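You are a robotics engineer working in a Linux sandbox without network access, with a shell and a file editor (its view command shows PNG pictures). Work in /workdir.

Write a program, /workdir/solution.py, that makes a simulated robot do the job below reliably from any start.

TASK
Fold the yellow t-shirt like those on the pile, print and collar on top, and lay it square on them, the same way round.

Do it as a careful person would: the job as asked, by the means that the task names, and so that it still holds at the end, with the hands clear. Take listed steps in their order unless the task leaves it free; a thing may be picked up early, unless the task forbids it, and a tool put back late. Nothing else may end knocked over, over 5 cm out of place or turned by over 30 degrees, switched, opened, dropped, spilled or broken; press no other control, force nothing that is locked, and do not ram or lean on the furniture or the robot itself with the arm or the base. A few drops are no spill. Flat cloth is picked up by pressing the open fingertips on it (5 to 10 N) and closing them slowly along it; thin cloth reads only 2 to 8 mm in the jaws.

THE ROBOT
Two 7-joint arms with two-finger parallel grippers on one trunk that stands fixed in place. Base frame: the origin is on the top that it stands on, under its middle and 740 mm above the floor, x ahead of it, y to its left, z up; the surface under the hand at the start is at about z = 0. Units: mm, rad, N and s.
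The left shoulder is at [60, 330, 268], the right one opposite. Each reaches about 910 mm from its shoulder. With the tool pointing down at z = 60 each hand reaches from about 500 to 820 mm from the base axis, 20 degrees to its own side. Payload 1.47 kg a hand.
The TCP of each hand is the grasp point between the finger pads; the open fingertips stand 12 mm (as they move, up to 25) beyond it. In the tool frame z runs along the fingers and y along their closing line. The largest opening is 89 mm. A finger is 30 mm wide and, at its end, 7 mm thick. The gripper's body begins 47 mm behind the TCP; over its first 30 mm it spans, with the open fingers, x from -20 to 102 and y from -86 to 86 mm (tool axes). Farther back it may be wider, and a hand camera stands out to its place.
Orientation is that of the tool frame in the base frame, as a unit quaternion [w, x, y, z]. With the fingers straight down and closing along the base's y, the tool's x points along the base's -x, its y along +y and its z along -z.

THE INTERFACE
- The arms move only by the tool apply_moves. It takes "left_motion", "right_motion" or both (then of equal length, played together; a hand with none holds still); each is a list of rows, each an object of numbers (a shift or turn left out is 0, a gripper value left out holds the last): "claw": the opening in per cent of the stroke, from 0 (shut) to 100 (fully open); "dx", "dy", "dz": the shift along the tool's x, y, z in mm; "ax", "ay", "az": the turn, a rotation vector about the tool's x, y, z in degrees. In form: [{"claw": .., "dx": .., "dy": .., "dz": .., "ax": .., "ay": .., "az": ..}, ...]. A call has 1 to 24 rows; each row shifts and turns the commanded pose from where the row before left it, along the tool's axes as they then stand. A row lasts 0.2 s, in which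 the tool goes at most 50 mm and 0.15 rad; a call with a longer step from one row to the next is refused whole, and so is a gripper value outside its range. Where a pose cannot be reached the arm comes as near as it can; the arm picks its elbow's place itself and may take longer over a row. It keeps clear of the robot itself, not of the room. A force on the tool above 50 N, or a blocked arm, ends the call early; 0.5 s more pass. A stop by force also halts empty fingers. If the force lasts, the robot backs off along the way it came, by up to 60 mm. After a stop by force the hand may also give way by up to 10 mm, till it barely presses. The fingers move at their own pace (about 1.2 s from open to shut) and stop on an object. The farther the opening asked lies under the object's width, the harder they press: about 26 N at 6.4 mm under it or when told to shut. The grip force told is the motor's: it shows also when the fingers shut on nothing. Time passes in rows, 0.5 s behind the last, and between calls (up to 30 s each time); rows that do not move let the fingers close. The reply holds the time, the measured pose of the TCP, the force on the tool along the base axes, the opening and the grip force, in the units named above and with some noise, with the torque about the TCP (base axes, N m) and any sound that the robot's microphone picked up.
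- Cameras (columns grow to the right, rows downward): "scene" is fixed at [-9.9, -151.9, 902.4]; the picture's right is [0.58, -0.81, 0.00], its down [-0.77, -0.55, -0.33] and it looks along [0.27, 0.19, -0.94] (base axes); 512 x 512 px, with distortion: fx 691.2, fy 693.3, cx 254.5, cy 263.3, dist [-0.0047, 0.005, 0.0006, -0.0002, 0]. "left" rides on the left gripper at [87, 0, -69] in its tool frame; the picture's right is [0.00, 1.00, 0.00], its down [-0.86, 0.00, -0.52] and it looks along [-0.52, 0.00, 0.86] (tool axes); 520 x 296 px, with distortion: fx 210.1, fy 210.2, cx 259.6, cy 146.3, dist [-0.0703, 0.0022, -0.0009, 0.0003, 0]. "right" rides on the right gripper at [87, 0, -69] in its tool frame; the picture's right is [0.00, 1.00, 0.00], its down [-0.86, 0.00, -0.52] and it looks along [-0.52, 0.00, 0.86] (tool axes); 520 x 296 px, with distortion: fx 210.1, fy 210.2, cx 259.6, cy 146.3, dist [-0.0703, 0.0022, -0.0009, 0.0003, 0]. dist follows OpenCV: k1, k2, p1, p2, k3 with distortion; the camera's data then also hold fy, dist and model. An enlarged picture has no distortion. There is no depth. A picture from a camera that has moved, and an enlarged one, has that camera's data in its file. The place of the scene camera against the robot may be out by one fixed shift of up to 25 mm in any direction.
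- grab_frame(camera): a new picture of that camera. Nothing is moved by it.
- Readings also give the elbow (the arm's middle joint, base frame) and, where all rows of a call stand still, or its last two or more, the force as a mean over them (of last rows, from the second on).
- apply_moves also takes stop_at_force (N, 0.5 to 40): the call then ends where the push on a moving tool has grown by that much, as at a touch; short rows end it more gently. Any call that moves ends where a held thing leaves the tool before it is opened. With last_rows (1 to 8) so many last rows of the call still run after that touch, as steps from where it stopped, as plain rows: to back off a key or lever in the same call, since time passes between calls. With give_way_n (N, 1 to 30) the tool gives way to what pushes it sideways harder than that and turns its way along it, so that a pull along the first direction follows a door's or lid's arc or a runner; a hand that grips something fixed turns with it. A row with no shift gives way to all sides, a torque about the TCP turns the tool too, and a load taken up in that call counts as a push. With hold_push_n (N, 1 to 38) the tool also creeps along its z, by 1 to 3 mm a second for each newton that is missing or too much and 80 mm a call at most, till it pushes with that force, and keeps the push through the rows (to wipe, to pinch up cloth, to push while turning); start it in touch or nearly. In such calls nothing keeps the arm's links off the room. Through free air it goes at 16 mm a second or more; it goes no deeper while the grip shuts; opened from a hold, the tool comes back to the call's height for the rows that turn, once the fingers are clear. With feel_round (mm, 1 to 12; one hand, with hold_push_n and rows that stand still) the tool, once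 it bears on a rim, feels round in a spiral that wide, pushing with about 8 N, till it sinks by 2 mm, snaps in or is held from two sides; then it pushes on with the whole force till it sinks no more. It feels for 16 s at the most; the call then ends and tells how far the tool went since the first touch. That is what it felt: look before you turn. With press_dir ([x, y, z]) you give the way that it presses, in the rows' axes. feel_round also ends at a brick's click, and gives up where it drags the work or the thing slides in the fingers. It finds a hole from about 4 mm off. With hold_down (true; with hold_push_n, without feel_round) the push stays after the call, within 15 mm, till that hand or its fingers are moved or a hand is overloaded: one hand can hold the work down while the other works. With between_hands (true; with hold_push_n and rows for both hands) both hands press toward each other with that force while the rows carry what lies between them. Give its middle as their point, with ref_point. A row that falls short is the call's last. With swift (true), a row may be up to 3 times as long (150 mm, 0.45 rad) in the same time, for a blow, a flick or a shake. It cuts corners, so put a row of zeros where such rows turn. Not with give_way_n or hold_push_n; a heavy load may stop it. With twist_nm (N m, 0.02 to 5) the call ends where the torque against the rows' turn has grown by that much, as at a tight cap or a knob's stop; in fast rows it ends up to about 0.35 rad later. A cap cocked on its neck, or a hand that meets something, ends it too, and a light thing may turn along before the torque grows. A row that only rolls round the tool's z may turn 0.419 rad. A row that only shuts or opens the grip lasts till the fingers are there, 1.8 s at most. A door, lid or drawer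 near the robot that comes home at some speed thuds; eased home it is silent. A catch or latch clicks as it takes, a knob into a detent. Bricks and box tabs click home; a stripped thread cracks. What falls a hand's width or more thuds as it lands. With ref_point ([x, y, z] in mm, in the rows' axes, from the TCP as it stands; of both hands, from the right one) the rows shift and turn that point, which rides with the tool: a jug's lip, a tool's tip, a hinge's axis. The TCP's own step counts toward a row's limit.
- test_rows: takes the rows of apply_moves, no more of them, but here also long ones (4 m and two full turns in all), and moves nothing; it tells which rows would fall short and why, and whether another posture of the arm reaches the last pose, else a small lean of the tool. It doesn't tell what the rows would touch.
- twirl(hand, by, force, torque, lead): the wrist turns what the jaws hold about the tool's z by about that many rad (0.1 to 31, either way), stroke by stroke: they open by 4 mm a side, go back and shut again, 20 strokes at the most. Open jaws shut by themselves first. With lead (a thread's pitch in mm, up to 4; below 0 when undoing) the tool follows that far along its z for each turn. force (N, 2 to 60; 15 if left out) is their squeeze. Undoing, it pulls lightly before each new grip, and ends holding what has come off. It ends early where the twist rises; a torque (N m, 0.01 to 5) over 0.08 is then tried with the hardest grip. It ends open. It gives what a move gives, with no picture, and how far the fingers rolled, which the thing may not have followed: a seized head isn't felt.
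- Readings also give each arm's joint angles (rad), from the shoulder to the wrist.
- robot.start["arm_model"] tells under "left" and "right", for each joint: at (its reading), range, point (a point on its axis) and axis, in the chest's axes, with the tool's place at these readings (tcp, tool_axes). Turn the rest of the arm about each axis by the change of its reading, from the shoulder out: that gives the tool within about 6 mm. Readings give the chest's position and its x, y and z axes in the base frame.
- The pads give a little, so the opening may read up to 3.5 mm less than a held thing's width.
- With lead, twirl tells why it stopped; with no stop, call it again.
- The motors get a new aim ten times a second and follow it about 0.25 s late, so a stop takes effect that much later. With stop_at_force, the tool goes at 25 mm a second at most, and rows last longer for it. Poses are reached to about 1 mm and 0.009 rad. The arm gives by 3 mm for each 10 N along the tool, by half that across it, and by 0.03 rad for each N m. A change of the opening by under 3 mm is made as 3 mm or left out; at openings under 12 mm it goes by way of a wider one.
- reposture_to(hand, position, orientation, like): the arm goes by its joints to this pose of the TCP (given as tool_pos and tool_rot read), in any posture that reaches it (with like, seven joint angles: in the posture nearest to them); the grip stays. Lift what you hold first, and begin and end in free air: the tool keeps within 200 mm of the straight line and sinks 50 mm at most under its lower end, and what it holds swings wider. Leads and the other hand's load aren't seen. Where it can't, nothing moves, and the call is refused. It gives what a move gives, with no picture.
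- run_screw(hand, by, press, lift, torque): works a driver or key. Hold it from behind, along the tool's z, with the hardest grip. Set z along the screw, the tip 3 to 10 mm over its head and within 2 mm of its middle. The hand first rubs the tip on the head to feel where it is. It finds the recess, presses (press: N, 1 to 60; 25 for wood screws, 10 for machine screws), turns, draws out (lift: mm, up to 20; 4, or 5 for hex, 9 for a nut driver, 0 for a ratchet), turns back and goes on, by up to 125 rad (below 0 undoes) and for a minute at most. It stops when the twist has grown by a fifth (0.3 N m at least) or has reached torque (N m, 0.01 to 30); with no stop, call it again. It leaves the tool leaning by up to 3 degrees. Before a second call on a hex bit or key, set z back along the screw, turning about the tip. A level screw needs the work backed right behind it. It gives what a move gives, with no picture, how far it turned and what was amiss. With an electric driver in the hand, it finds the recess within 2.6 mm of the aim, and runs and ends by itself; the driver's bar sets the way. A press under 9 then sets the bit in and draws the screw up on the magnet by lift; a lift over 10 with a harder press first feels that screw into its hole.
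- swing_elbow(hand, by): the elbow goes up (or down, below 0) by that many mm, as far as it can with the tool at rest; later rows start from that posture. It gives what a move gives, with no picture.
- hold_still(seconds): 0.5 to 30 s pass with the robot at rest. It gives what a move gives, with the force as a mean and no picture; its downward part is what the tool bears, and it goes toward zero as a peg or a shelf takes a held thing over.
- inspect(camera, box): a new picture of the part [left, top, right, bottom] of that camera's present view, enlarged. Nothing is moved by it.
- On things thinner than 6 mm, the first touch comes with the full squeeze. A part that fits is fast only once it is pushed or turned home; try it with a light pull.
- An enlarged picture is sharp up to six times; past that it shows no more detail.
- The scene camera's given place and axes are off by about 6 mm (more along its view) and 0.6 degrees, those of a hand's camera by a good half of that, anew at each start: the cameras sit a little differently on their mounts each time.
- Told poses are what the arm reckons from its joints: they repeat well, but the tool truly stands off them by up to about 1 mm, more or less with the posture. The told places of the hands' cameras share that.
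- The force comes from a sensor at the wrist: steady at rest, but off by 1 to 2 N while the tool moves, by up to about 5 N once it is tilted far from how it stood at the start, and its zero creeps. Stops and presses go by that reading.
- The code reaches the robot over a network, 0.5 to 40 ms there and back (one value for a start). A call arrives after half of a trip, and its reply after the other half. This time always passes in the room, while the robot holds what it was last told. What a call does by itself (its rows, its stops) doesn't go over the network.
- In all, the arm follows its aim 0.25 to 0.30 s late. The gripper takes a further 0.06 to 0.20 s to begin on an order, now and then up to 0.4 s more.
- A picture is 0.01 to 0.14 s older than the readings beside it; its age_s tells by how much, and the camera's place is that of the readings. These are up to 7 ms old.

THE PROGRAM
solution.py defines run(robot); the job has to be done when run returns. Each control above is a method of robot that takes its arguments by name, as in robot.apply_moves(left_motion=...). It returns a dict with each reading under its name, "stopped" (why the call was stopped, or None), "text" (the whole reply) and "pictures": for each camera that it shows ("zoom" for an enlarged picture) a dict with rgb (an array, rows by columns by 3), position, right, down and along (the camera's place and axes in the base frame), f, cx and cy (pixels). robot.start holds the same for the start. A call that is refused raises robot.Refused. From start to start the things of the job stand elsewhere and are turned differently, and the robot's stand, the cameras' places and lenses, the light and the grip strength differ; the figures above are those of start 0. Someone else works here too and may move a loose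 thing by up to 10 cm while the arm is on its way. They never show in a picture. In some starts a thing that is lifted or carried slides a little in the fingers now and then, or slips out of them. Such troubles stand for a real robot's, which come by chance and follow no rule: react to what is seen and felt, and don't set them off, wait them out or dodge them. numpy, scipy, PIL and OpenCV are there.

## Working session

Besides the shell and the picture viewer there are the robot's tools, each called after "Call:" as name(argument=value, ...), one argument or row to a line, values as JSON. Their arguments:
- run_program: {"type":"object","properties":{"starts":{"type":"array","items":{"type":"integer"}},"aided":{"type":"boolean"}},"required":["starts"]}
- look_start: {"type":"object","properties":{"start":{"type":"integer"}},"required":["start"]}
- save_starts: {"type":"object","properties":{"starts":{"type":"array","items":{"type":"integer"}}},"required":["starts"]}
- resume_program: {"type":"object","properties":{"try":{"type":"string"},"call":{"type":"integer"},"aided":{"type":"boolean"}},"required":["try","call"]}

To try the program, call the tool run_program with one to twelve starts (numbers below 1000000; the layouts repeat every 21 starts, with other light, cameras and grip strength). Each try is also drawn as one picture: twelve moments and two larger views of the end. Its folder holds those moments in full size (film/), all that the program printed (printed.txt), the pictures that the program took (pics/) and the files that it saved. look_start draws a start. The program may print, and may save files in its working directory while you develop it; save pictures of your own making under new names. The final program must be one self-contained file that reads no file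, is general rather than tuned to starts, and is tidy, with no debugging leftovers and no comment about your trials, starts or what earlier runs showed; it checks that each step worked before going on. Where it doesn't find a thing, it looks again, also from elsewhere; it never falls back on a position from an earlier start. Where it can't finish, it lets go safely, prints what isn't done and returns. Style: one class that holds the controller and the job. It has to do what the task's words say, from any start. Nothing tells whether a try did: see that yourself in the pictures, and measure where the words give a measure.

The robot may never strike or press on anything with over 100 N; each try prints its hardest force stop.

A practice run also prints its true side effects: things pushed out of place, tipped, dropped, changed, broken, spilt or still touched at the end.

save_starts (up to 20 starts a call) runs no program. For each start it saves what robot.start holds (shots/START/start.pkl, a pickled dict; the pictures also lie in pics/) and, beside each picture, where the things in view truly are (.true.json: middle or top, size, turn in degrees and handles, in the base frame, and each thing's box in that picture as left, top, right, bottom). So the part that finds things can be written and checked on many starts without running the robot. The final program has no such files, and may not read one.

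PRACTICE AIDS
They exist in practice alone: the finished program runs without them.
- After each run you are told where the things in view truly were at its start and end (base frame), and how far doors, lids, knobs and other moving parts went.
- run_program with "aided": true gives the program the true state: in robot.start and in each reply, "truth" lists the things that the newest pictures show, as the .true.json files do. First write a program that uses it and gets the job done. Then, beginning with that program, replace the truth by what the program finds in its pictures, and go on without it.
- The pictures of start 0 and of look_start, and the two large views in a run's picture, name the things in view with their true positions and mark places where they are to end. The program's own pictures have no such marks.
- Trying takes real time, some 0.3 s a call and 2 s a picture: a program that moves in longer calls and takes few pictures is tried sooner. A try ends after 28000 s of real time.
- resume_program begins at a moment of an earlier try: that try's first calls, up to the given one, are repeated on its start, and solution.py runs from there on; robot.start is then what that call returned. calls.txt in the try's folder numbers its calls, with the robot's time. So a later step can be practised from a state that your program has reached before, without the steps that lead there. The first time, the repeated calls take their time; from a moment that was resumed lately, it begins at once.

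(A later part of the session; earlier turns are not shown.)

```bash
cd /workdir; ls; wc -l src/*.py dev/job.py; cat dev/build.sh; cat dev/emu.py; cat dev/emuall.sh
```

```text
dev
pics
runs
shots
solution.py
src
start0
tmp
   188 src/1_head.py
    18 src/2_init.py
   251 src/3_plan.py
   239 src/4_move.py
   303 src/5_see.py
   643 src/6_job.py
  1642 dev/job.py
  3284 total
cd /workdir; cat src/1_head.py src/2_init.py src/3_plan.py src/4_move.py src/5_see.py src/6_job.py > dev/job.py
"emu.py SEED LAYOUT... : the job's moves on a kinematic stand-in"
import sys,time,traceback; sys.path.insert(0,'/workdir/dev')
import job
from job import *
from offline import LAY,A,Off,FLAT,STRIP,PACKET,SLEEVED
np.set_printoptions(precision=2,suppress=True,linewidth=170)
LOW=A(-6.28,-2.05,-6.28,-0.19,-6.28,-1.69,-6.28); HIGH=A(6.28,2.09,6.28,3.2,6.28,3.14,6.28)
class Refused(Exception): pass
class Fake:
    Refused=Refused
    def __init__(s):
        s.j=ShirtFolder.__new__(ShirtFolder); s.q={h:s.j.upright_posture(h,s.j.rest_pose(h))[0] for h in HANDS}; s.o={h:88. for h in HANDS}; s.n=s.rep=0
    def frame(s,h):
        _,t,p=s.j.chain(h,s.q[h]); return p,t[6]@FLANGE
    def reply(s):
        s.n+=1; r={'stopped':None}
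        for h in HANDS:
            p,a=s.frame(h); x,y,z,w=Rotation.from_matrix(a).as_quat()
            r.update({h+'_tool_pos':p,h+'_tool_rot':[w,x,y,z],h+'_opening':s.o[h],h+'_joint angles':s.q[h]*SENSE[h]})
        return r
    def hold_still(s,seconds): return s.reply()
    def reposture_to(s,hand,position,orientation,like):
        s.rep+=1; s.q[hand]=np.array(like)*SENSE[hand]; return s.reply()
    def apply_moves(s,**k):
        for h in HANDS:
            rows=k.get(h+'_motion')
            if not rows: continue
            p,a=s.frame(h); P=[]
            for r in rows:
                if 'claw' in r: s.o[h]=max(r['claw']*.89,7)
                p=p+a@A(*[r.get(c,0) for c in('dx','dy','dz')]); a=a@Rotation.from_rotvec([r.get(c,0) for c in('ax','ay','az')],degrees=True).as_matrix()
                y,pi,ro=Rotation.from_matrix(a).as_euler('ZYX',degrees=True); P.append([*(p+FINGER*a[:,2]),y,pi,ro-180])
            P=np.array(P)
            if 'hold_push_n' in k: P[:,2]-=np.linspace(0,1,len(P))**.3*(P[-1,2]-6)
            s.q[h]=s.j.track(h,s.q[h],P)[-1]
        return s.reply()
class Emu(ShirtFolder):
    shape=Off.shape; tee=Off.tee
    def __init__(s,k,rng):
        super().__init__(Fake()); f,a,b,x,y,t=LAY[k]; s.far=f+rng.normal(0,3); s.ends=(a,b); s.pile=Pile(A(x,y)+rng.normal(0,4,2),wrap(t+90),215,181,60); s.log=[]; s.out=[]
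    def plan(s,st,pile,*a):
        p=super().plan(st,pile,*a); s.log.append((p,pile)); return p
    def snap(s,*a): return None
    def check_pile(s): s.look(above(s.pile.centre,60),0,470.)
    def crease_seen(s,*a): pass
    def stretch(s,m): pass
    def shove(s,p,n):
        a=s.pile.centre; super().shove(p,n); s.out.append(f'[{p.hand[0]}>{s.pile.centre.round().astype(int)}]')
    def see_shirt(s):
        s.look(above([s.middle_line(),np.clip(s.spot[1],-520,520)],0),90,590.); return s.heap
    def step(s,tag,f,*a):
        s.log=[]; r0=s.robot.rep
        try:
            r=f(*a); e='' if r is not False else ' FALSE'
        except Mishap as m:
            tb=traceback.extract_tb(m.__traceback__); e=f' !!{m} in {">".join(t.name+":"+str(t.lineno) for t in tb[1:])} '+' '.join(f'{h[0]}{s.aim[h].astype(int).tolist()} q{s.joints(h)}' for h in HANDS)
            if 'reach' in e:
                from why import why
                p,pile=min(s.log,key=lambda a:a[0].strain); p=p._replace(paths={h:np.vstack([q[h] for q in p.paths]) for h in p.paths[0]}); e+='\n   '+why(s,p,pile,vars(job))
            s.holding=set()
            for h in HANDS: s.robot.q[h]=s.upright_posture(h,s.rest_pose(h))[0]; s.aim[h]=s.rest_pose(h)
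            s.now=s.robot.reply(); e+='\n'
        best=min((p for p,_ in s.log[-4:]),key=lambda p:p.cost,default=None) if tag!='stack' else s.log[-1][0]
        s.out.append(f'{tag}'+(f':{best.cost:.0f}/{best.strain:.2f}' if best else '')+e)
        if tag not in('room','bring','return'):
            try: s.see_shirt()
            except Mishap as m: s.out.append(f'!!look {m}')
def scenario(k,seed,early=True):
    rng=np.random.default_rng(seed*100+k); N=lambda sd,n=None:rng.normal(0,sd,n)
    j=Emu(k,rng); s=j.pile_side(); j.out.append(f'== {k}')
    hy={1:200,8:180}.get(k,j.pile.centre[1]-s*330); j.heap=j.shape([A(280,hy)+110*unit(a) for a in range(0,360,30)]); j.spot=A(280,hy)
    ta=j.take_away
    def away(pl,z,g): ta(pl,z,g); g=g[0][0][0]; j.heap=j.shape([g+110*unit(a) for a in range(0,360,30)]); j.spot=g
    j.take_away=away; j.step('room',j.make_room); s=j.pile_side(); w=j.work_centre()
    if early:
        j.step('trail',j.trail,j.heap,j.spot+110*unit(rng.uniform(0,360)))
        y=j.wide_centre(285); x=min(390,j.far-130); long=j.shape(np.array([(x,y-260),(x+60,y),(x,y+250),(x-60,y)])+N(20,(4,2)))
        j.step('trail',j.trail,long,j.far_ends(long)[seed%2]); j.step('spread',j.spread,long,j.far_ends(long),1,False)
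        end=min(j.far-35,515); y=j.wide_centre(245); c=j.tee(Lie(A(min(j.far-70,515),y)+N(10,2),unit(180+N(10))),SLEEVED)
        for q in (1,-1): j.step('spread2',j.spread,c,[A(max(end-290,200),y+q*120),A(end,y-q*240)],-1,False)
        hem=j.find_hem(c)
        if hem:
            for up in (True,False): j.step('lay',j.lay_out,c,hem,up)
    lie=Lie(w-A(0,s*212)+N(8,2),unit(90*s+N(3))); c=j.tee(lie,FLAT); hem=j.find_hem(c); j.spot=w
    if early:
        j.step('relay',j.lay_out,c,hem,False); j.step('respread',j.spread,c,j.sleeve_tips(c,hem),-1,True)
    for q in (1,-1): j.step('fold',j.fold_side,j.flap(c,lie,q),lie,q)
    j.step('halve',j.halve,j.tee(Lie(placed(lie,14,0),lie.axis),STRIP),lie)
    l3=Lie(placed(lie,412,0),-lie.axis); c=j.tee(l3,PACKET); pk=j.packet_in(c._replace(printed=np.tile(placed(l3,270,0),(1000,1))),l3)
    j.step('bring',j.bring_pile,c,pk); j.step('stack',j.stack,pk); j.pile=laden(j.pile); j.step('return',j.return_pile)
    return ' '.join(j.out)
if __name__=='__main__':
    seed=int(sys.argv[1])
    for k in map(int,sys.argv[2:]):
        t=time.time(); print(scenario(k,abs(seed),seed>=0),f'{time.time()-t:.0f}s',flush=True)
cd /workdir; export OMP_NUM_THREADS=1 OPENBLAS_NUM_THREADS=1
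python dev/emu.py $1 0 1 2 3 4 5 6 7 8 9 > tmp/off1.txt 2>&1 &
python dev/emu.py $1 10 11 12 13 14 15 16 17 18 19 20 > tmp/off2.txt 2>&1; wait; cat tmp/off1.txt tmp/off2.txt | cut -c1-520
```

```bash
cd /workdir; cat src/1_head.py src/2_init.py src/3_plan.py
```

```text
"""Spreads a crumpled t-shirt, folds it with two hands and lays it on the pile.

Lengths are in mm and angles in degrees, but for joint angles (rad). A pose is
[x, y, z, yaw, pitch, roll] of the shut fingertips; at zero angles the fingers
point down and the hand's camera is on the far side.
"""
from collections import namedtuple
from contextlib import suppress
from heapq import heappop, heappush
from itertools import product

import cv2
import numpy as np
from scipy import ndimage
from scipy.spatial.transform import Rotation

HANDS = ("left", "right")
SIDE = {"left": 1, "right": -1}
OTHER = {"left": "right", "right": "left"}

# The arms. The left one counts joints 1, 3, 5 and 7 the other way round.
SHOULDER = {hand: np.array([60.0, 330.0 * SIDE[hand], 268.0]) for hand in HANDS}
SENSE = {"left": np.array([-1, 1, -1, 1, -1, 1, -1]), "right": np.ones(7)}
LINKS = np.array([[0, 0, 0], [0, 0, 0], [52.5, 0, 293], [-77.5, 0, 342.5],
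                  [0, 0, 0], [-76, 0, 0], [0, 0, 247]])
FLANGE = np.diag([-1.0, -1.0, 1.0])
JOINT_LOW = np.array([-2.5, -1.7, -2.5, 0.9, -2.0, 0.3, -2.8])
JOINT_HIGH = np.array([2.5, 1.8, 2.5, 2.9, 2.0, 2.5, 2.8])
JOINT_MIDDLE = (JOINT_LOW + JOINT_HIGH) / 2
FINGER, STROKE = 25.0, 89.0
UP, YAW, _, ROLL = np.eye(6)[2:]

# Balls that cover an arm: link, centre in that link's axes, radius.
BALLS = np.array([
    [2, 0, 0, 0, 78], [2, 0, 0, 110, 60], [2, 10, 0, 205, 58], [3, 0, 0, 0, 60], [3, 0, 48, 0, 50], [3, 0, -48, 0, 50],
    [3, -60, 0, 85, 55], [3, -77, 0, 170, 48], [3, -77, 0, 255, 50], [5, 0, 0, 0, 55],
    [6, 0, 0, 0, 50], [6, 0, 0, 65, 46], [6, 0, 20, 130, 42], [6, 0, -20, 130, 42],
    [6, 0, 42, 188, 24], [6, 0, -42, 188, 24], [6, -50, 0, 140, 24], [6, -85, 0, 175, 26]])
RADII = BALLS[:, 4].astype(np.float32)
WRIST = 9
SHY_RADII = RADII + np.pad([21, 6], (0, len(RADII) - 2)).astype(np.float32)

# Upright things on the table (x, y, radius, height), how far the arms may swing, and the least x of a pinch.
COLUMNS = np.array([[60, 330, 64, 200], [60, -330, 64, 200], [5, 0, 52, 260], [-25, 0, 22, 900]])
REAR_LIMIT, FRONT_LIMIT, SIDE_ROOM, TABLE_DEPTH, NEAREST = -155.0, 665.0, 250.0, 720.0, 76.0

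# The tool orientations among which a path is chosen.
YAWS = np.arange(-180, 181, 15.0)
PITCHES = np.arange(-60, 61, 12.0)
ROLLS = np.arange(-36, 37, 12.0)

# Strains: what is sought in placing the pile, what will do there, what a tilt or a drift may bring,
# what a plan may have, and where a move is given up.
EASY, FAIR, BEARABLE, UTMOST, TOO_MUCH = 0.45, 0.6, 0.8, 1.0, 1.3

# Sights from which a hand's camera is calibrated: its way aside from the print, its height, yaw and pitch.
SIGHTS = ((0, 470, -75, -24), (0, 470, 75, -24), (0, 270, 0, -30), (150, 400, 0, -42), (-150, 540, 0, -12))
EYE = np.array([87.0, 0.0, -69.0 - FINGER])

# The grid on which pictures are laid flat.
CELL = 2.0
ORIGIN = np.array([0.0, -960.0])
GRID = (360, 1060)

# About how high the pile is.
PILE_HEIGHT = 60.0

# The shirt: its length, the width of its body, and the cloth that a fold's bend takes up.
SHIRT_LENGTH, SHIRT_WIDTH = 425.0, 318.0
SIDE_BEND, MIDDLE_BEND = 18.0, 30.0

# How often the job is begun anew, and the time (s) after which the shirt is spread no more.
ROUNDS, PATIENCE = 6, 1300.0

# The pile is pushed by whole steps. Ways to push it: camera behind or not, lean, way off the middle, cost.
PUSH_STEP = 20.0
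STANCES = ((1, 12, 0, 0.0), (1, 6, 0, 0.2), (0, 15, 0, 0.5), (0, 24, 0, 1.0),
           (1, 6, 26, 1.0), (1, 6, -26, 1.0), (0, 15, 26, 1.3), (0, 15, -26, 1.3))

# Jaws that read less than this hold no cloth; and what they read at least on a sound hold.
THINNEST, SOUND_HOLD = 0.9, 1.6

# Where along the folded strip its edges are measured.
ROWS = np.arange(30.0, 390.0, 10.0)

# A point of a route: the fingertips' place, the heading of the closing line and
# the horizontal direction of the fingers, each with its weight. A firm closing
# line (1 or more) is also kept level, or rises in the direction of the fingers.
Way = namedtuple("Way", "tip jaws firm lean bias", defaults=(0.0, 0.0, (0.0, 0.0), 1.0))
Plan = namedtuple("Plan", "cost strain paths")
Pile = namedtuple("Pile", "centre collar length width top mark skew", defaults=((0.0, 0.0), 0.0))
Cloth = namedtuple("Cloth", "points outline printed")
Lie = namedtuple("Lie", "origin axis")
Packet = namedtuple("Packet", "lie picks length mark", defaults=(0.0,))
Push = namedtuple("Push", "hand pose step cost works kind")


class Mishap(Exception):
    """A step did not work out."""


class Blocked(Mishap):
    """An arm has no free way, and has not moved."""


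class Miss(Mishap):
    """The fingers shut beside the cloth, which lies much as before."""


def unit(angle):
    return np.array([np.cos(np.radians(angle)), np.sin(np.radians(angle))])


def heading(vector):
    vector = np.asarray(vector)
    return np.degrees(np.arctan2(vector[..., 1], vector[..., 0]))


def wrap(angle, span=360.0):
    return (angle + span / 2) % span - span / 2


def length(vector):
    return np.sqrt(np.sum(np.square(vector), axis=-1))


def direction(vector):
    return vector / (length(vector)[..., None] + 1e-9)


def across(vector):
    return np.array([-vector[1], vector[0]])


def above(point, z):
    return np.array([point[0], point[1], z], float)


def excess(amount):
    return np.square(np.maximum(amount, 0))


def spin(axis, angle):
    """Rotation matrices about one coordinate axis; angle in rad."""
    first, second = (axis + 1) % 3, (axis + 2) % 3
    matrix = np.zeros(np.shape(angle) + (3, 3))
    matrix[..., axis, axis] = 1
    matrix[..., first, first] = matrix[..., second, second] = np.cos(angle)
    matrix[..., second, first] = np.sin(angle)
    matrix[..., first, second] = -matrix[..., second, first]
    return matrix


def tool_frame(pose):
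    """The TCP and the tool's axes of a pose."""
    yaw, pitch, roll = np.moveaxis(np.radians(pose[..., 3:]), -1, 0)
    axes = spin(2, yaw) @ spin(1, pitch) @ spin(0, roll + np.pi)
    return pose[..., :3] - FINGER * axes[..., 2], axes


def local(lie, points):
    """Points as seen from the middle of the hem: toward the collar, and to the left of that."""
    return (points - lie.origin) @ np.array([lie.axis, across(lie.axis)]).T


def placed(lie, along, aside):
    return lie.origin + along * lie.axis + aside * across(lie.axis)


def pile_lie(pile):
    return Lie(pile.centre, unit(pile.collar))


def pile_corners(pile, margin=0.0):
    return np.array([placed(pile_lie(pile), a * (pile.length / 2 + margin), b * (pile.width / 2 + margin))
                     for a, b in ((1, 1), (1, -1), (-1, -1), (-1, 1))])


def laden(pile):
    """The pile with one more shirt on it."""
    return pile._replace(top=pile.top + 28)


def pile_distance(pile, points):
    """How far points lie outside the pile's outline."""
    return length(np.maximum(abs(local(pile_lie(pile), points)) - [pile.length / 2, pile.width / 2], 0))


class ShirtFolder:
    """The controller of both arms, and the job."""

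    def __init__(self, robot):
        self.robot = robot
        self.now = robot.hold_still(seconds=0.5)
        self.aim = {hand: self.measured(hand) for hand in HANDS}
        self.cells = ORIGIN + CELL * np.moveaxis(np.indices(GRID), 0, -1)
        self.far, self.ends = 600.0, (-400.0, 600.0)
        self.mounts = {}
        self.pile = None
        self.home = None
        self.spot = np.array([330.0, 0.0])
        self.holding = set()
        self.barred = set()
        self.misses = 0
        self.stacked = False

    # ------------------------------------------------------------------ kinematics

    @staticmethod
    def chain(hand, joints):
        """The place and the axes of each link, and the TCP."""
        axes, place = np.eye(3), SHOULDER[hand] + np.zeros(joints.shape[:-1] + (3,))
        places, turns = [], []
        for index, link in enumerate(LINKS):
            axes = axes @ spin(2 - index % 2, joints[..., index])
            places.append(place)
            turns.append(axes)
            place = place + axes @ link
        return places, turns, place

    def balls(self, hand, joints):
        places, turns, _ = self.chain(hand, joints)
        return np.stack([places[link] + turns[link] @ np.array(centre, float)
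                         for link, *centre, _ in BALLS], axis=-2).astype(np.float32)

    @staticmethod
    def upright_posture(hand, pose):
        """Joint angles with the elbow straight up, and how far the wrist falls short."""
        tcp, axes = tool_frame(pose)
        along = axes[..., 2]
        hub = tcp - LINKS[6, 2] * along - SHOULDER[hand]
        upper, fore = length(LINKS[2]), length(LINKS[3])
        upper_kink, fore_kink = np.arctan2(LINKS[2:4, 0], LINKS[2:4, 2])
        forearm, wrist = hub * [1, 1, 0], hub
        for _ in range(5):
            before = wrist
            wrist = hub + LINKS[5, 0] * direction(forearm - along * np.sum(forearm * along, -1)[..., None])
            span = length(wrist)
            swing = np.arctan2(wrist[..., 1], wrist[..., 0])
            bend = np.arccos(np.clip((span ** 2 - upper ** 2 - fore ** 2) / (2 * upper * fore), -1, 1))
            rise = np.arccos(np.clip((upper ** 2 + span ** 2 - fore ** 2) / (2 * upper * span), -1, 1))
            shoulder = np.arctan2(length(wrist[..., :2]), wrist[..., 2]) - rise - upper_kink
            elbow = bend + upper_kink - fore_kink
            frame = spin(2, swing) @ spin(1, shoulder + elbow)
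            forearm = frame[..., 2]
        rest = np.swapaxes(frame, -1, -2) @ axes @ FLANGE
        twist = swing - np.radians(pose[..., 3])
        twist = twist + wrap(np.arctan2(rest[..., 2, 1], -rest[..., 2, 0]) - twist, 2 * np.pi)
        joints = np.stack([swing, shoulder, 0 * swing, elbow, np.arctan2(rest[..., 1, 2], rest[..., 0, 2]),
                           np.arccos(np.clip(rest[..., 2, 2], -1, 1)), twist], axis=-1)
        return joints, np.maximum(span - upper - fore, 0) + length(wrist - before)

    def track(self, hand, joints, poses):
        """The joint angles through which the arm's own controller follows poses."""
        states = []
        for tcp, axes in zip(*tool_frame(poses)):
            for _ in range(2):
                places, turns, now = self.chain(hand, joints)
                miss = axes @ FLANGE @ turns[6].T
                miss = np.r_[(tcp - now) / 300, (miss - miss.T)[[2, 0, 1], [1, 2, 0]] / 2]
                pins = np.array([turn[:, 2 - index % 2] for index, turn in enumerate(turns)])
                rates = np.hstack([np.cross(pins, now - places) / 300, pins])
                step = rates @ np.linalg.solve(rates.T @ rates + 1e-4 * np.eye(6), miss)
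                joints = joints + np.clip(step, -0.3, 0.3)
            states.append(joints)
        return np.array(states)

    # -------------------------------------------------------------------- planning

    def strain(self, joints, balls, short, pile, caution=0.0):
        """Zero well inside all limits, about one at a joint's end or at a touch."""
        x, y, z = np.moveaxis(balls, -1, 0)
        gaps = [x - min(REAR_LIMIT, self.far - TABLE_DEPTH) - caution, FRONT_LIMIT - x, z + 8,
                y - self.ends[0] + SIDE_ROOM, self.ends[1] + SIDE_ROOM - y]
        for *place, radius, height in COLUMNS:
            aside = np.maximum(np.hypot(x - place[0], y - place[1]) - radius, 0)
            gaps.append(np.hypot(aside, np.maximum(z - height, 0)))
            gaps[-1][..., :2] = 1e3
        if pile is not None:
            gaps.append(np.hypot(pile_distance(pile, balls[..., :2]), np.maximum(z - pile.top, 0)) + 8)
        room = excess(1 - (np.min(gaps, axis=0) - RADII) / 25).max(-1)
        own = self.clash(balls[..., WRIST:, :], balls[..., :2, :], RADII[WRIST:], RADII[:2] - 20)
        ends = excess(np.maximum(JOINT_LOW - joints, joints - JOINT_HIGH) / 0.25).sum(-1)
        return room + own + ends + excess(short / 6)

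    @staticmethod
    def clash(balls, others, radii=SHY_RADII, other_radii=SHY_RADII):
        squares = (np.sum(balls ** 2, -1)[..., None] + np.sum(others ** 2, -1)[..., None, :]
                   - 2 * balls @ np.swapaxes(others, -1, -2))
        gaps = np.sqrt(np.maximum(squares, 0)) - radii[:, None] - other_radii
        return excess(1 - gaps.min(axis=(-1, -2)) / 30)

    def lone_strain(self, hand, poses, pile, caution=0.0):
        """The strain of one arm in poses, while the other one rests."""
        joints, short = self.upright_posture(hand, poses)
        balls = self.balls(hand, joints)
        return self.strain(joints, balls, short, pile, caution) + self.clash(balls, self.resting(OTHER[hand]))

    def resting(self, hand):
        return self.balls(hand, self.upright_posture(hand, self.rest_pose(hand))[0])

    def options(self, hand, route, pile):
        """All orientations at each point of a route, with their costs and the arm's balls."""
        poses, costs = [], []
        for way in route:
            outward = heading(way.tip - SHOULDER[hand])
            yaws = outward + wrap(way.jaws - outward, 15) + YAWS
            angles = np.stack(np.meshgrid(yaws, PITCHES, ROLLS, indexing="ij"), axis=-1)
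            pose = np.concatenate([np.broadcast_to(way.tip, angles.shape), angles], axis=-1)
            askew = np.cos(np.radians(angles[..., 0] - way.jaws)) ** 2
            cost = 12 * way.firm * askew + 1e3 * (askew > 0.6) * (way.firm >= 0.2)
            axes = tool_frame(pose)[1]
            cost += 3 * way.bias * length(axes[..., :2, 2] - way.lean) ** 2
            if way.firm >= 1:
                rising = axes[..., 2, 1] * (axes[..., :2, 1] @ way.lean) > 0
                cost += 1e3 * (abs(angles[..., 2]) > rising * np.degrees(length(way.lean)) + 6)
                cost += 0.25 * abs(angles[..., 1] / 12) ** 4
            poses.append(pose)
            costs.append(cost)
        poses = np.array(poses)
        joints, short = self.upright_posture(hand, poses)
        balls = self.balls(hand, joints)
        return poses, np.array(costs) + 10 * self.strain(joints, balls, short, pile, 25.0), balls

    @staticmethod
    def cheapest(route, poses, costs, stiffness):
        """The cheapest sequence of orientations that twists no firm hold: its cost and its indices."""
        def turning(step, axis):
            before, after = (np.moveaxis(poses[k, ..., 3 + axis], axis, 0)[:, 0, 0] for k in (step - 1, step))
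            change, (start, end) = after[:, None] - before, route[step - 1:step + 1]
            cost = stiffness * change ** 2 * (0.02, 0.05, 0.05)[axis] / (length(end.tip - start.tip) + 30)
            firm = min(start.firm, end.firm)
            most = (1, 1, 360) if firm >= 1 else (35 if firm >= 0.2 else 720, 360, 360)
            return cost + 1e3 * (abs(change - (not axis) * wrap(end.jaws - start.jaws, 180)) > most[axis])

        totals = [costs[0]]
        for step in range(1, len(poses)):
            total = totals[-1]
            for axis in range(3):
                total = (np.moveaxis(total, axis, -1)[..., None, :] + turning(step, axis)).min(-1)
                total = np.moveaxis(total, -1, axis)
            totals.append(total + costs[step])
        picks = [np.unravel_index(totals[-1].argmin(), totals[-1].shape)]
        for step in range(len(poses) - 1, 0, -1):
            total = totals[step - 1] + sum(np.ix_(*[turning(step, axis)[picks[0][axis]] for axis in range(3)]))
            picks.insert(0, np.unravel_index(total.argmin(), total.shape))
        return totals[-1].min(), (np.arange(len(poses)), *np.transpose(picks))

    @staticmethod
    def subdivide(paths, pace):
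        """Cuts paths of equal length into steps that one row can make."""
        poses = np.array(list(paths.values()))
        parts = [poses[:, :1]]
        for start, end in zip(np.moveaxis(poses[:, :-1], 1, 0), np.moveaxis(poses[:, 1:], 1, 0)):
            change = end - start
            turn = np.hypot(abs(change[:, 3]) + abs(change[:, 5]) * 0.9, change[:, 4]).max()
            turn = max(turn, np.hypot(change[:, 3], abs(change[:, 4]) + abs(change[:, 5])).max())
            count = int(max(length(change[:, :3]).max() / pace, turn / 8.0, 0.01) + 0.999)
            parts.append(start[:, None] + change[:, None] * np.arange(1, count + 1)[:, None] / count)
        return dict(zip(paths, np.concatenate(parts, axis=1)))

    @staticmethod
    def part_way(start, end, share):
        return end._replace(tip=start.tip + share * (end.tip - start.tip), firm=min(start.firm, end.firm),
                            jaws=start.jaws + share * wrap(end.jaws - start.jaws, 180))

    def plan(self, stages, pile, stiffness=1.0):
        """Chooses the orientations for stages, each a list of points {hand: Way}.

        An arm that has no part in them is taken to rest.
        """
        points, cuts = [], []
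        for stage in stages:
            for point in stage:
                last = points[-1] if points else point
                count = int(max(length(point[hand].tip - last[hand].tip) for hand in point) / 125) + 1
                points += [{hand: self.part_way(last[hand], way, step / count) for hand, way in point.items()}
                           for step in range(1, count)] + [point]
            cuts.append(len(points))
        hands = list(points[0])
        routes = {hand: [point[hand] for point in points] for hand in hands}
        options = {hand: self.options(hand, routes[hand], pile) for hand in hands}
        taken = {hand: self.resting(hand)[None] for hand in HANDS}
        paths, cost = {}, {}
        for hand in hands * len(hands):
            poses, costs, balls = options[hand]
            costs = costs.copy()
            if OTHER[hand] in paths or len(hands) == 1:
                others = np.broadcast_to(taken[OTHER[hand]], (len(poses), len(BALLS), 3))
                for here, mine, other in zip(costs, balls, others):
                    likely = here < here.min() + 15
                    here[~likely] += 100
                    here[likely] += 10 * self.clash(mine[likely], other)
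            cost[hand], picks = self.cheapest(routes[hand], poses, costs, stiffness)
            paths[hand], taken[hand] = poses[picks], balls[picks]
        strain = 0.0
        for hand, poses in self.subdivide(paths, 50).items():
            joints, short = self.upright_posture(hand, poses)
            taken[hand] = self.balls(hand, joints)
            strain = np.maximum(strain, self.strain(joints, taken[hand], short, pile))
        strain = np.maximum(strain, self.clash(taken["left"], taken["right"])).max()
        parts = [{hand: path[start:end] for hand, path in paths.items()} for start, end in zip([0] + cuts, cuts)]
        plans = [Plan(sum(cost.values()) + 10 * strain, strain, parts)]
        if strain > EASY and stiffness < 5 and sum(cost.values()) < 120:
            plans.append(self.plan(stages, pile, 5.0))
        return min(plans, key=lambda plan: plan.strain)

    def best_plan(self, choices, pile):
        """The first easy plan among the choices, else the cheapest feasible one."""
        plans = []
        for stages in choices:
            plans.append(self.plan(stages, pile))
            if plans[-1].strain < 0.2 and plans[-1].cost < 10:
                break
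        plans = [plan for plan in plans if plan.strain < UTMOST]
        if not plans:
            raise Mishap("the arms cannot reach")
        return min(plans, key=lambda plan: plan.cost).paths

    @staticmethod
    def rest_pose(hand):
        return np.array([400.0, 440.0 * SIDE[hand], 260.0, 0.0, 0.0, 0.0])

    @staticmethod
    def pair(centre, z, line, span, jaws=(90, 90), firm=0.1, lean=(0.0, 0.0), bias=1.0):
        """Both hands on a level line, which heads from the right one to the left one."""
        return {hand: Way(above(centre + SIDE[hand] * span / 2 * unit(line), z), line + turn, firm, lean, bias)
                for hand, turn in zip(HANDS, jaws)}

    def wheel(self, centres, z, lines, span):
        """Both hands going from one centre to another while their line turns."""
        count = int(max(abs(lines[1] - lines[0]) / 30, length(centres[1] - centres[0]) / 125)) + 2
        return [self.pair(centre, z, line, span, firm=0.3)
                for centre, line in zip(np.linspace(*centres, count), np.linspace(*lines, count))]

    @staticmethod
    def approach(spots, z=0.0, lean=(0.0, 0.0)):
        """The points of a pinch: a hover, then the spots {hand: (place, closing line)} with a lean that grows."""
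        middle = np.mean([place for place, _ in spots.values()], axis=0)
        hover = {}
        for hand, (place, jaws) in spots.items():
            reach = place + direction(place - middle) * max(125 - length(place - middle), 0) - SHOULDER[hand][:2]
            over = SHOULDER[hand][:2] + direction(reach) * np.clip(length(reach), 230, 730)
            hover[hand] = Way(above(over, z + 110), jaws, 0.3)
        return [hover] + [{hand: Way(above(place, z), jaws, 1.0, now, 1 + 28 * length(now))
                           for hand, (place, jaws) in spots.items()} for now in [(0.0, 0.0)] + [lean] * any(lean)]

    @staticmethod
    def leaving(point, away=(0.0, 0.0), rise=35.0):
        """The two points by which opened fingers draw up and off the cloth."""
        return [{hand: way._replace(tip=way.tip + above(away, rise)) for hand, way in point.items()},
                {hand: Way(way.tip + above(away, 250) * 0.4, way.jaws, bias=0.3) for hand, way in point.items()}]

    @staticmethod
    def shifted(paths, shifts):
        return {hand: path + np.r_[shifts[hand], 0, 0, 0, 0] for hand, path in paths.items()}
```

```bash
cd /workdir; cat src/4_move.py
```

```text
    # ---------------------------------------------------------------------- moving

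    def measured(self, hand, yaw_near=0.0):
        w, *vector = self.now[hand + "_tool_rot"]
        turn = Rotation.from_quat([*vector, w])
        yaw, pitch, roll = turn.as_euler("ZYX", degrees=True)
        tip = np.array(self.now[hand + "_tool_pos"]) + turn.apply([0, 0, FINGER])
        return np.array([*tip, yaw_near + wrap(yaw - yaw_near), pitch, wrap(roll - 180)])

    def joints(self, hand):
        return np.array(self.now[hand + "_joint angles"]) * SENSE[hand]

    def command(self, name, **arguments):
        try:
            self.now = getattr(self.robot, name)(**arguments)
        except self.robot.Refused as refusal:
            raise Blocked(f"{name} was refused: {refusal}") from refusal

    @staticmethod
    def rows(poses):
        """The rows that lead from the first of some poses through the others."""
        tcp, axes = tool_frame(poses)
        back = np.swapaxes(axes[:-1], -1, -2)
        shifts = (back @ np.diff(tcp, axis=0)[..., None])[..., 0]
        turns = Rotation.from_matrix(back @ axes[1:]).as_rotvec(degrees=True)
        return [dict(zip(("dx", "dy", "dz", "ax", "ay", "az"), row)) for row in np.hstack([shifts, turns]).round(4).tolist()]

    def play(self, paths, **options):
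        """One call of rows, from each path's first pose to its last."""
        self.command("apply_moves", **{hand + "_motion": self.rows(poses) for hand, poses in paths.items()}, **options)
        missed = False
        for hand, poses in paths.items():
            reached = self.measured(hand, poses[-1, 3])
            off = length(reached[:3] - poses[-1, :3]) > 20
            self.aim[hand] = reached if off or self.now["stopped"] else poses[-1]
            missed |= off
        if any(self.now[hand + "_opening"] < THINNEST for hand in self.holding):
            raise Mishap("the cloth slipped out")
        if (self.now["stopped"] or missed) and "stop_at_force" not in options:
            raise Mishap(self.now["stopped"] or "a hand fell short")

    def foresee(self, paths):
        """How many of the poses the arms can follow before an elbow is due to be raised, whose, and the strains."""
        joints = {hand: self.joints(hand)[None] for hand in HANDS}
        for hand, poses in paths.items():
            joints[hand] = self.track(hand, self.joints(hand), poses)
        balls = {hand: self.balls(hand, joints[hand]) for hand in HANDS}
        count, bent, strains = min(len(next(iter(paths.values()))) - 1, 24), None, 0.0
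        for hand, poses in paths.items():
            upright = self.upright_posture(hand, poses)[0]
            ideal = self.balls(hand, upright)
            strain, least = (self.strain(state, mine, 0, None) + self.clash(mine, balls[OTHER[hand]], RADII, RADII)
                             for state, mine in ((joints[hand], balls[hand]), (upright, ideal)))
            worse = (strain > least + 0.3) | (abs(joints[hand][:, 2]) > 1.2)
            drifted = length(self.chain(hand, (joints[hand] + upright) / 2)[2] - tool_frame(poses)[0]) > 14
            due = (worse | drifted & (worse.any() | (poses[:, 2] > 150)))[1:count + 1]
            if due.any():
                count, bent = int(due.argmax()), hand
            strains = np.maximum(strains, strain)
        return count, bent, strains

    def raise_elbow(self, hand):
        """Puts a drifted elbow straight up again, if there is room for the swing."""
        swing = self.balls(hand, np.linspace(self.joints(hand), self.upright_posture(hand, self.aim[hand])[0], 8))
        if self.strain(JOINT_MIDDLE, swing, 0, None).max() < 1:
            with suppress(Mishap):
                self.reposture(hand, self.aim[hand])

    def settle(self, seconds):
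        """Readies the arms for laying, and lets the hanging cloth come to rest."""
        for hand in HANDS:
            if abs(self.joints(hand)[2]) > 0.3:
                self.raise_elbow(hand)
        self.command("hold_still", seconds=seconds)

    def glide(self, paths, pace=45.0, **options):
        """Moves the hands together through poses, raising an elbow again where it has drifted."""
        for hand, path in paths.items():
            self.aim[hand] = self.aim[hand] + [0, 0, 0, 360 * round((path[0][3] - self.aim[hand][3]) / 360), 0, 0]
        paths = self.subdivide({hand: np.vstack([self.aim[hand], path]) for hand, path in paths.items()}, pace)
        done, raised = 0, set()
        while done < len(next(iter(paths.values()))) - 1:
            count, bent, strains = self.foresee({hand: path[done:] for hand, path in paths.items()})
            if not count and (bent in raised or abs(self.joints(bent)[2]) < 0.03):
                count = 1 + np.cumprod(strains[2:4] < BEARABLE).sum()
            if strains[:count + 1].max() > max(TOO_MUCH, strains[0] + 0.05):
                raise Mishap("an arm has no room")
            if not count:
                self.raise_elbow(bent)
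                raised.add(bent)
                continue
            self.play({hand: path[done:done + count + 1] for hand, path in paths.items()}, **options)
            if self.now["stopped"]:
                return
            done, raised = done + count, set()

    def set_claws(self, hands, claw):
        hands = [hand for hand in hands if abs(self.now[hand + "_opening"] - STROKE * claw / 100) > 4]
        if hands:
            self.command("apply_moves", **{hand + "_motion": [{"claw": float(claw)}] for hand in hands})

    def reposture(self, hand, pose):
        """Takes a hand to a pose by its joints, with the elbow straight up."""
        tcp, axes = tool_frame(pose)
        *vector, w = Rotation.from_matrix(axes).as_quat().tolist()
        self.command("reposture_to", hand=hand, position=tcp.tolist(), orientation=[w, *vector],
                     like=(self.upright_posture(hand, pose)[0] * SENSE[hand]).tolist())
        self.aim[hand] = self.measured(hand, pose[3])
        if self.now["stopped"]:
            raise Mishap(self.now["stopped"])

    def risk(self, hand, poses):
        """How much more than at its ends an arm is strained while its joints go straight from pose to pose."""
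        postures = [self.joints(hand), *self.upright_posture(hand, np.array(poses))[0]]
        joints = np.vstack([np.linspace(start, end, 14) for start, end in zip(postures, postures[1:])])
        balls, tcp = self.balls(hand, joints), self.chain(hand, joints)[2]
        strain = self.strain(JOINT_MIDDLE, balls, 0, self.pile)
        strain += 0.5 * self.clash(balls, self.balls(OTHER[hand], self.joints(OTHER[hand])), RADII, RADII)
        floor = 45 if self.pile is None else np.maximum(self.pile.top - excess(pile_distance(self.pile, tcp[:, :2]) / 12), 35)
        strain += excess(1 - (tcp[:, 2] - FINGER - floor) / 20)
        return strain.max() - max(strain[0], strain[-1])

    def swing_to(self, hand, pose):
        """Takes an empty hand to a pose by its joints, by way of another place if something is in the way."""
        yaw = np.clip((self.aim[hand][3] + pose[3]) / 2, -90, 90)
        routes = [[pose]] + [[np.array([x, y, 280, yaw, 0, 0]), pose] for x in (320, 420) for y in range(-440, 441, 220)]
        for _ in range(3):
            risks = [self.risk(hand, routes[0])]
            if risks[0] > 0.3:
                risks += [self.risk(hand, route) for route in routes[1:]]
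            if min(risks) > 1:
                break
            ways = [length(np.diff([self.aim[hand], *route], axis=0)[:, :3]).sum() for route in routes[:len(risks)]]
            with suppress(Blocked):
                for stop in routes.pop(np.argmin(np.add(risks, np.array(ways) / 3000))):
                    self.reposture(hand, stop)
                return
        raise Blocked("an arm has no free way")

    def travel(self, hand, pose):
        """Takes an empty hand to a pose; near the robot, the last of the way may have to be a straight line."""
        if length(self.aim[hand][:3] - pose[:3]) < 2 and length(wrap(self.aim[hand][3:] - pose[3:])) < 2:
            return
        try:
            self.swing_to(hand, pose)
        except Blocked:
            if pose[0] > 330:
                raise
            self.swing_to(hand, np.r_[350, 0.9 * pose[1], max(pose[2], 200), pose[3:]])
            self.glide({hand: [pose]})

    def rest(self, hands=HANDS):
        """Takes hands to their rests, but the other one first if it is in the way."""
        for hand in sorted(hands, key=lambda hand: -SIDE[hand] * self.aim[hand][1]):
            try:
                self.travel(hand, self.rest_pose(hand))
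            except Blocked:
                if OTHER[hand] in self.holding:
                    raise
                self.travel(OTHER[hand], self.rest_pose(OTHER[hand]))
                self.travel(hand, self.rest_pose(hand))

    def hover(self, paths, claw):
        """Takes the hands to the first poses of their paths; a hand without one rests."""
        order = sorted(paths, key=lambda hand: length(self.aim[hand][:3] - self.rest_pose(hand)[:3]) < 10)
        self.rest([OTHER[order[0]]])
        for hand in order:
            self.travel(hand, paths[hand][0])
        self.set_claws(paths, claw)

    def pinch(self, paths, claw=45, pinned=None, depth=0.0):
        """Presses the open fingertips on the cloth at the paths' ends and shuts them.

        The finger on the side that pinned points to stays in its place, so that the cloth does too.
        On cloth of some depth the hand tilts as it shuts, so that the other finger scrapes along the table.
        """
        self.hover(paths, claw)
        claws = np.array([claw] * 3 + [0] if pinned is None else [claw, claw, *np.linspace(claw, 15, 3 + claw // 16), 0])
        halves = claws * STROKE / 200
        starts, motions = {}, {}
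        for hand, path in paths.items():
            level = path[-1] - path[-1, 5] * ROLL
            sign = 0 if pinned is None else np.sign(tool_frame(level)[1][:2, 1] @ pinned)
            tilts = np.arange(0.0, 21.0, 2.0)
            joints, short = self.upright_posture(hand, level - np.outer(tilts, sign * ROLL))
            most = tilts[self.strain(joints, self.balls(hand, joints), short, None) < BEARABLE].max(initial=0)
            poses = level - np.outer(np.minimum(np.degrees(depth / (2 * halves + 1)), most), sign * ROLL)
            finger = sign * halves[:, None] * tool_frame(poses)[1][..., 1]
            poses[:, :3] += finger[0] - finger
            starts[hand] = poses[0] + np.outer([45, 9 + depth / 2 + 15 * abs(np.sin(np.radians(level[4])))], UP)
            motions[hand + "_motion"] = [dict(row, claw=float(now)) for row, now in zip(self.rows(poses), claws[1:])]
        self.glide(starts)
        self.command("apply_moves", **motions, hold_push_n=7.0)
        stopped = self.now["stopped"]
        self.set_claws([hand for hand in paths if self.now[hand + "_opening"] > 9], 0)
        for hand in paths:
            self.aim[hand] = self.measured(hand, self.aim[hand][3]) - 3.5 * UP
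        self.holding = set(paths)
        if stopped or any(self.now[hand + "_opening"] < SOUND_HOLD for hand in paths):
            self.misses += 1
            self.release()
            raise Miss("the fingers missed the cloth")
        self.misses = 0

    def deeper(self):
        """How much farther into the cloth a pinch is to go after misses."""
        return 6.0 * (self.misses % 4)

    def release(self, retreat=None, claw=40, keep=()):
        """Opens the fingers and draws them off the cloth, straight up if no way is given."""
        hands, self.holding = sorted(self.holding - set(keep)), set(keep)
        self.command("apply_moves", **{hand + "_motion": [{"claw": float(claw)}] * 3 for hand in hands})
        with suppress(Mishap):
            self.glide(retreat or {hand: [self.aim[hand] + 80 * UP] for hand in hands})

    def set_down(self, courses):
        """Lets the shirt hang from one hand, and takes it down by the easiest of some courses."""
        hand = max(self.holding, key=lambda hand: self.now[hand + "_opening"])
        if len(self.holding) > 1:
            self.release(keep=[hand])
        self.rest([OTHER[hand]])
        start = (np.array([self.trail_line(), self.aim[hand][1]]), 520)
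        routes = [[{hand: Way(above(*point), bias=0.4)} for point in [start] + course] for course in courses]
        carry, retreat = self.best_plan([[route, self.leaving(route[-1])] for route in routes], self.pile)
        self.glide({hand: [self.aim[hand] + max(200 - self.aim[hand][2], 0) * UP]})
        self.reposture(hand, carry[hand][0])
        self.glide(carry)
        self.release(retreat)
        self.spot, self.stacked = np.mean([place for place, _ in courses[0]], axis=0), False

    def recover(self):
        """Lets go of whatever the hands still hold, low over the free part of the table."""
        tips = np.array([self.aim[hand][:3] for hand in self.holding if self.now[hand + "_opening"] >= THINNEST])
        with suppress(Mishap):
            if len(tips) and (tips[:, 2].max() > 150 or self.stacked):
                self.set_down(self.trails())
        if self.holding:
            self.release()
```

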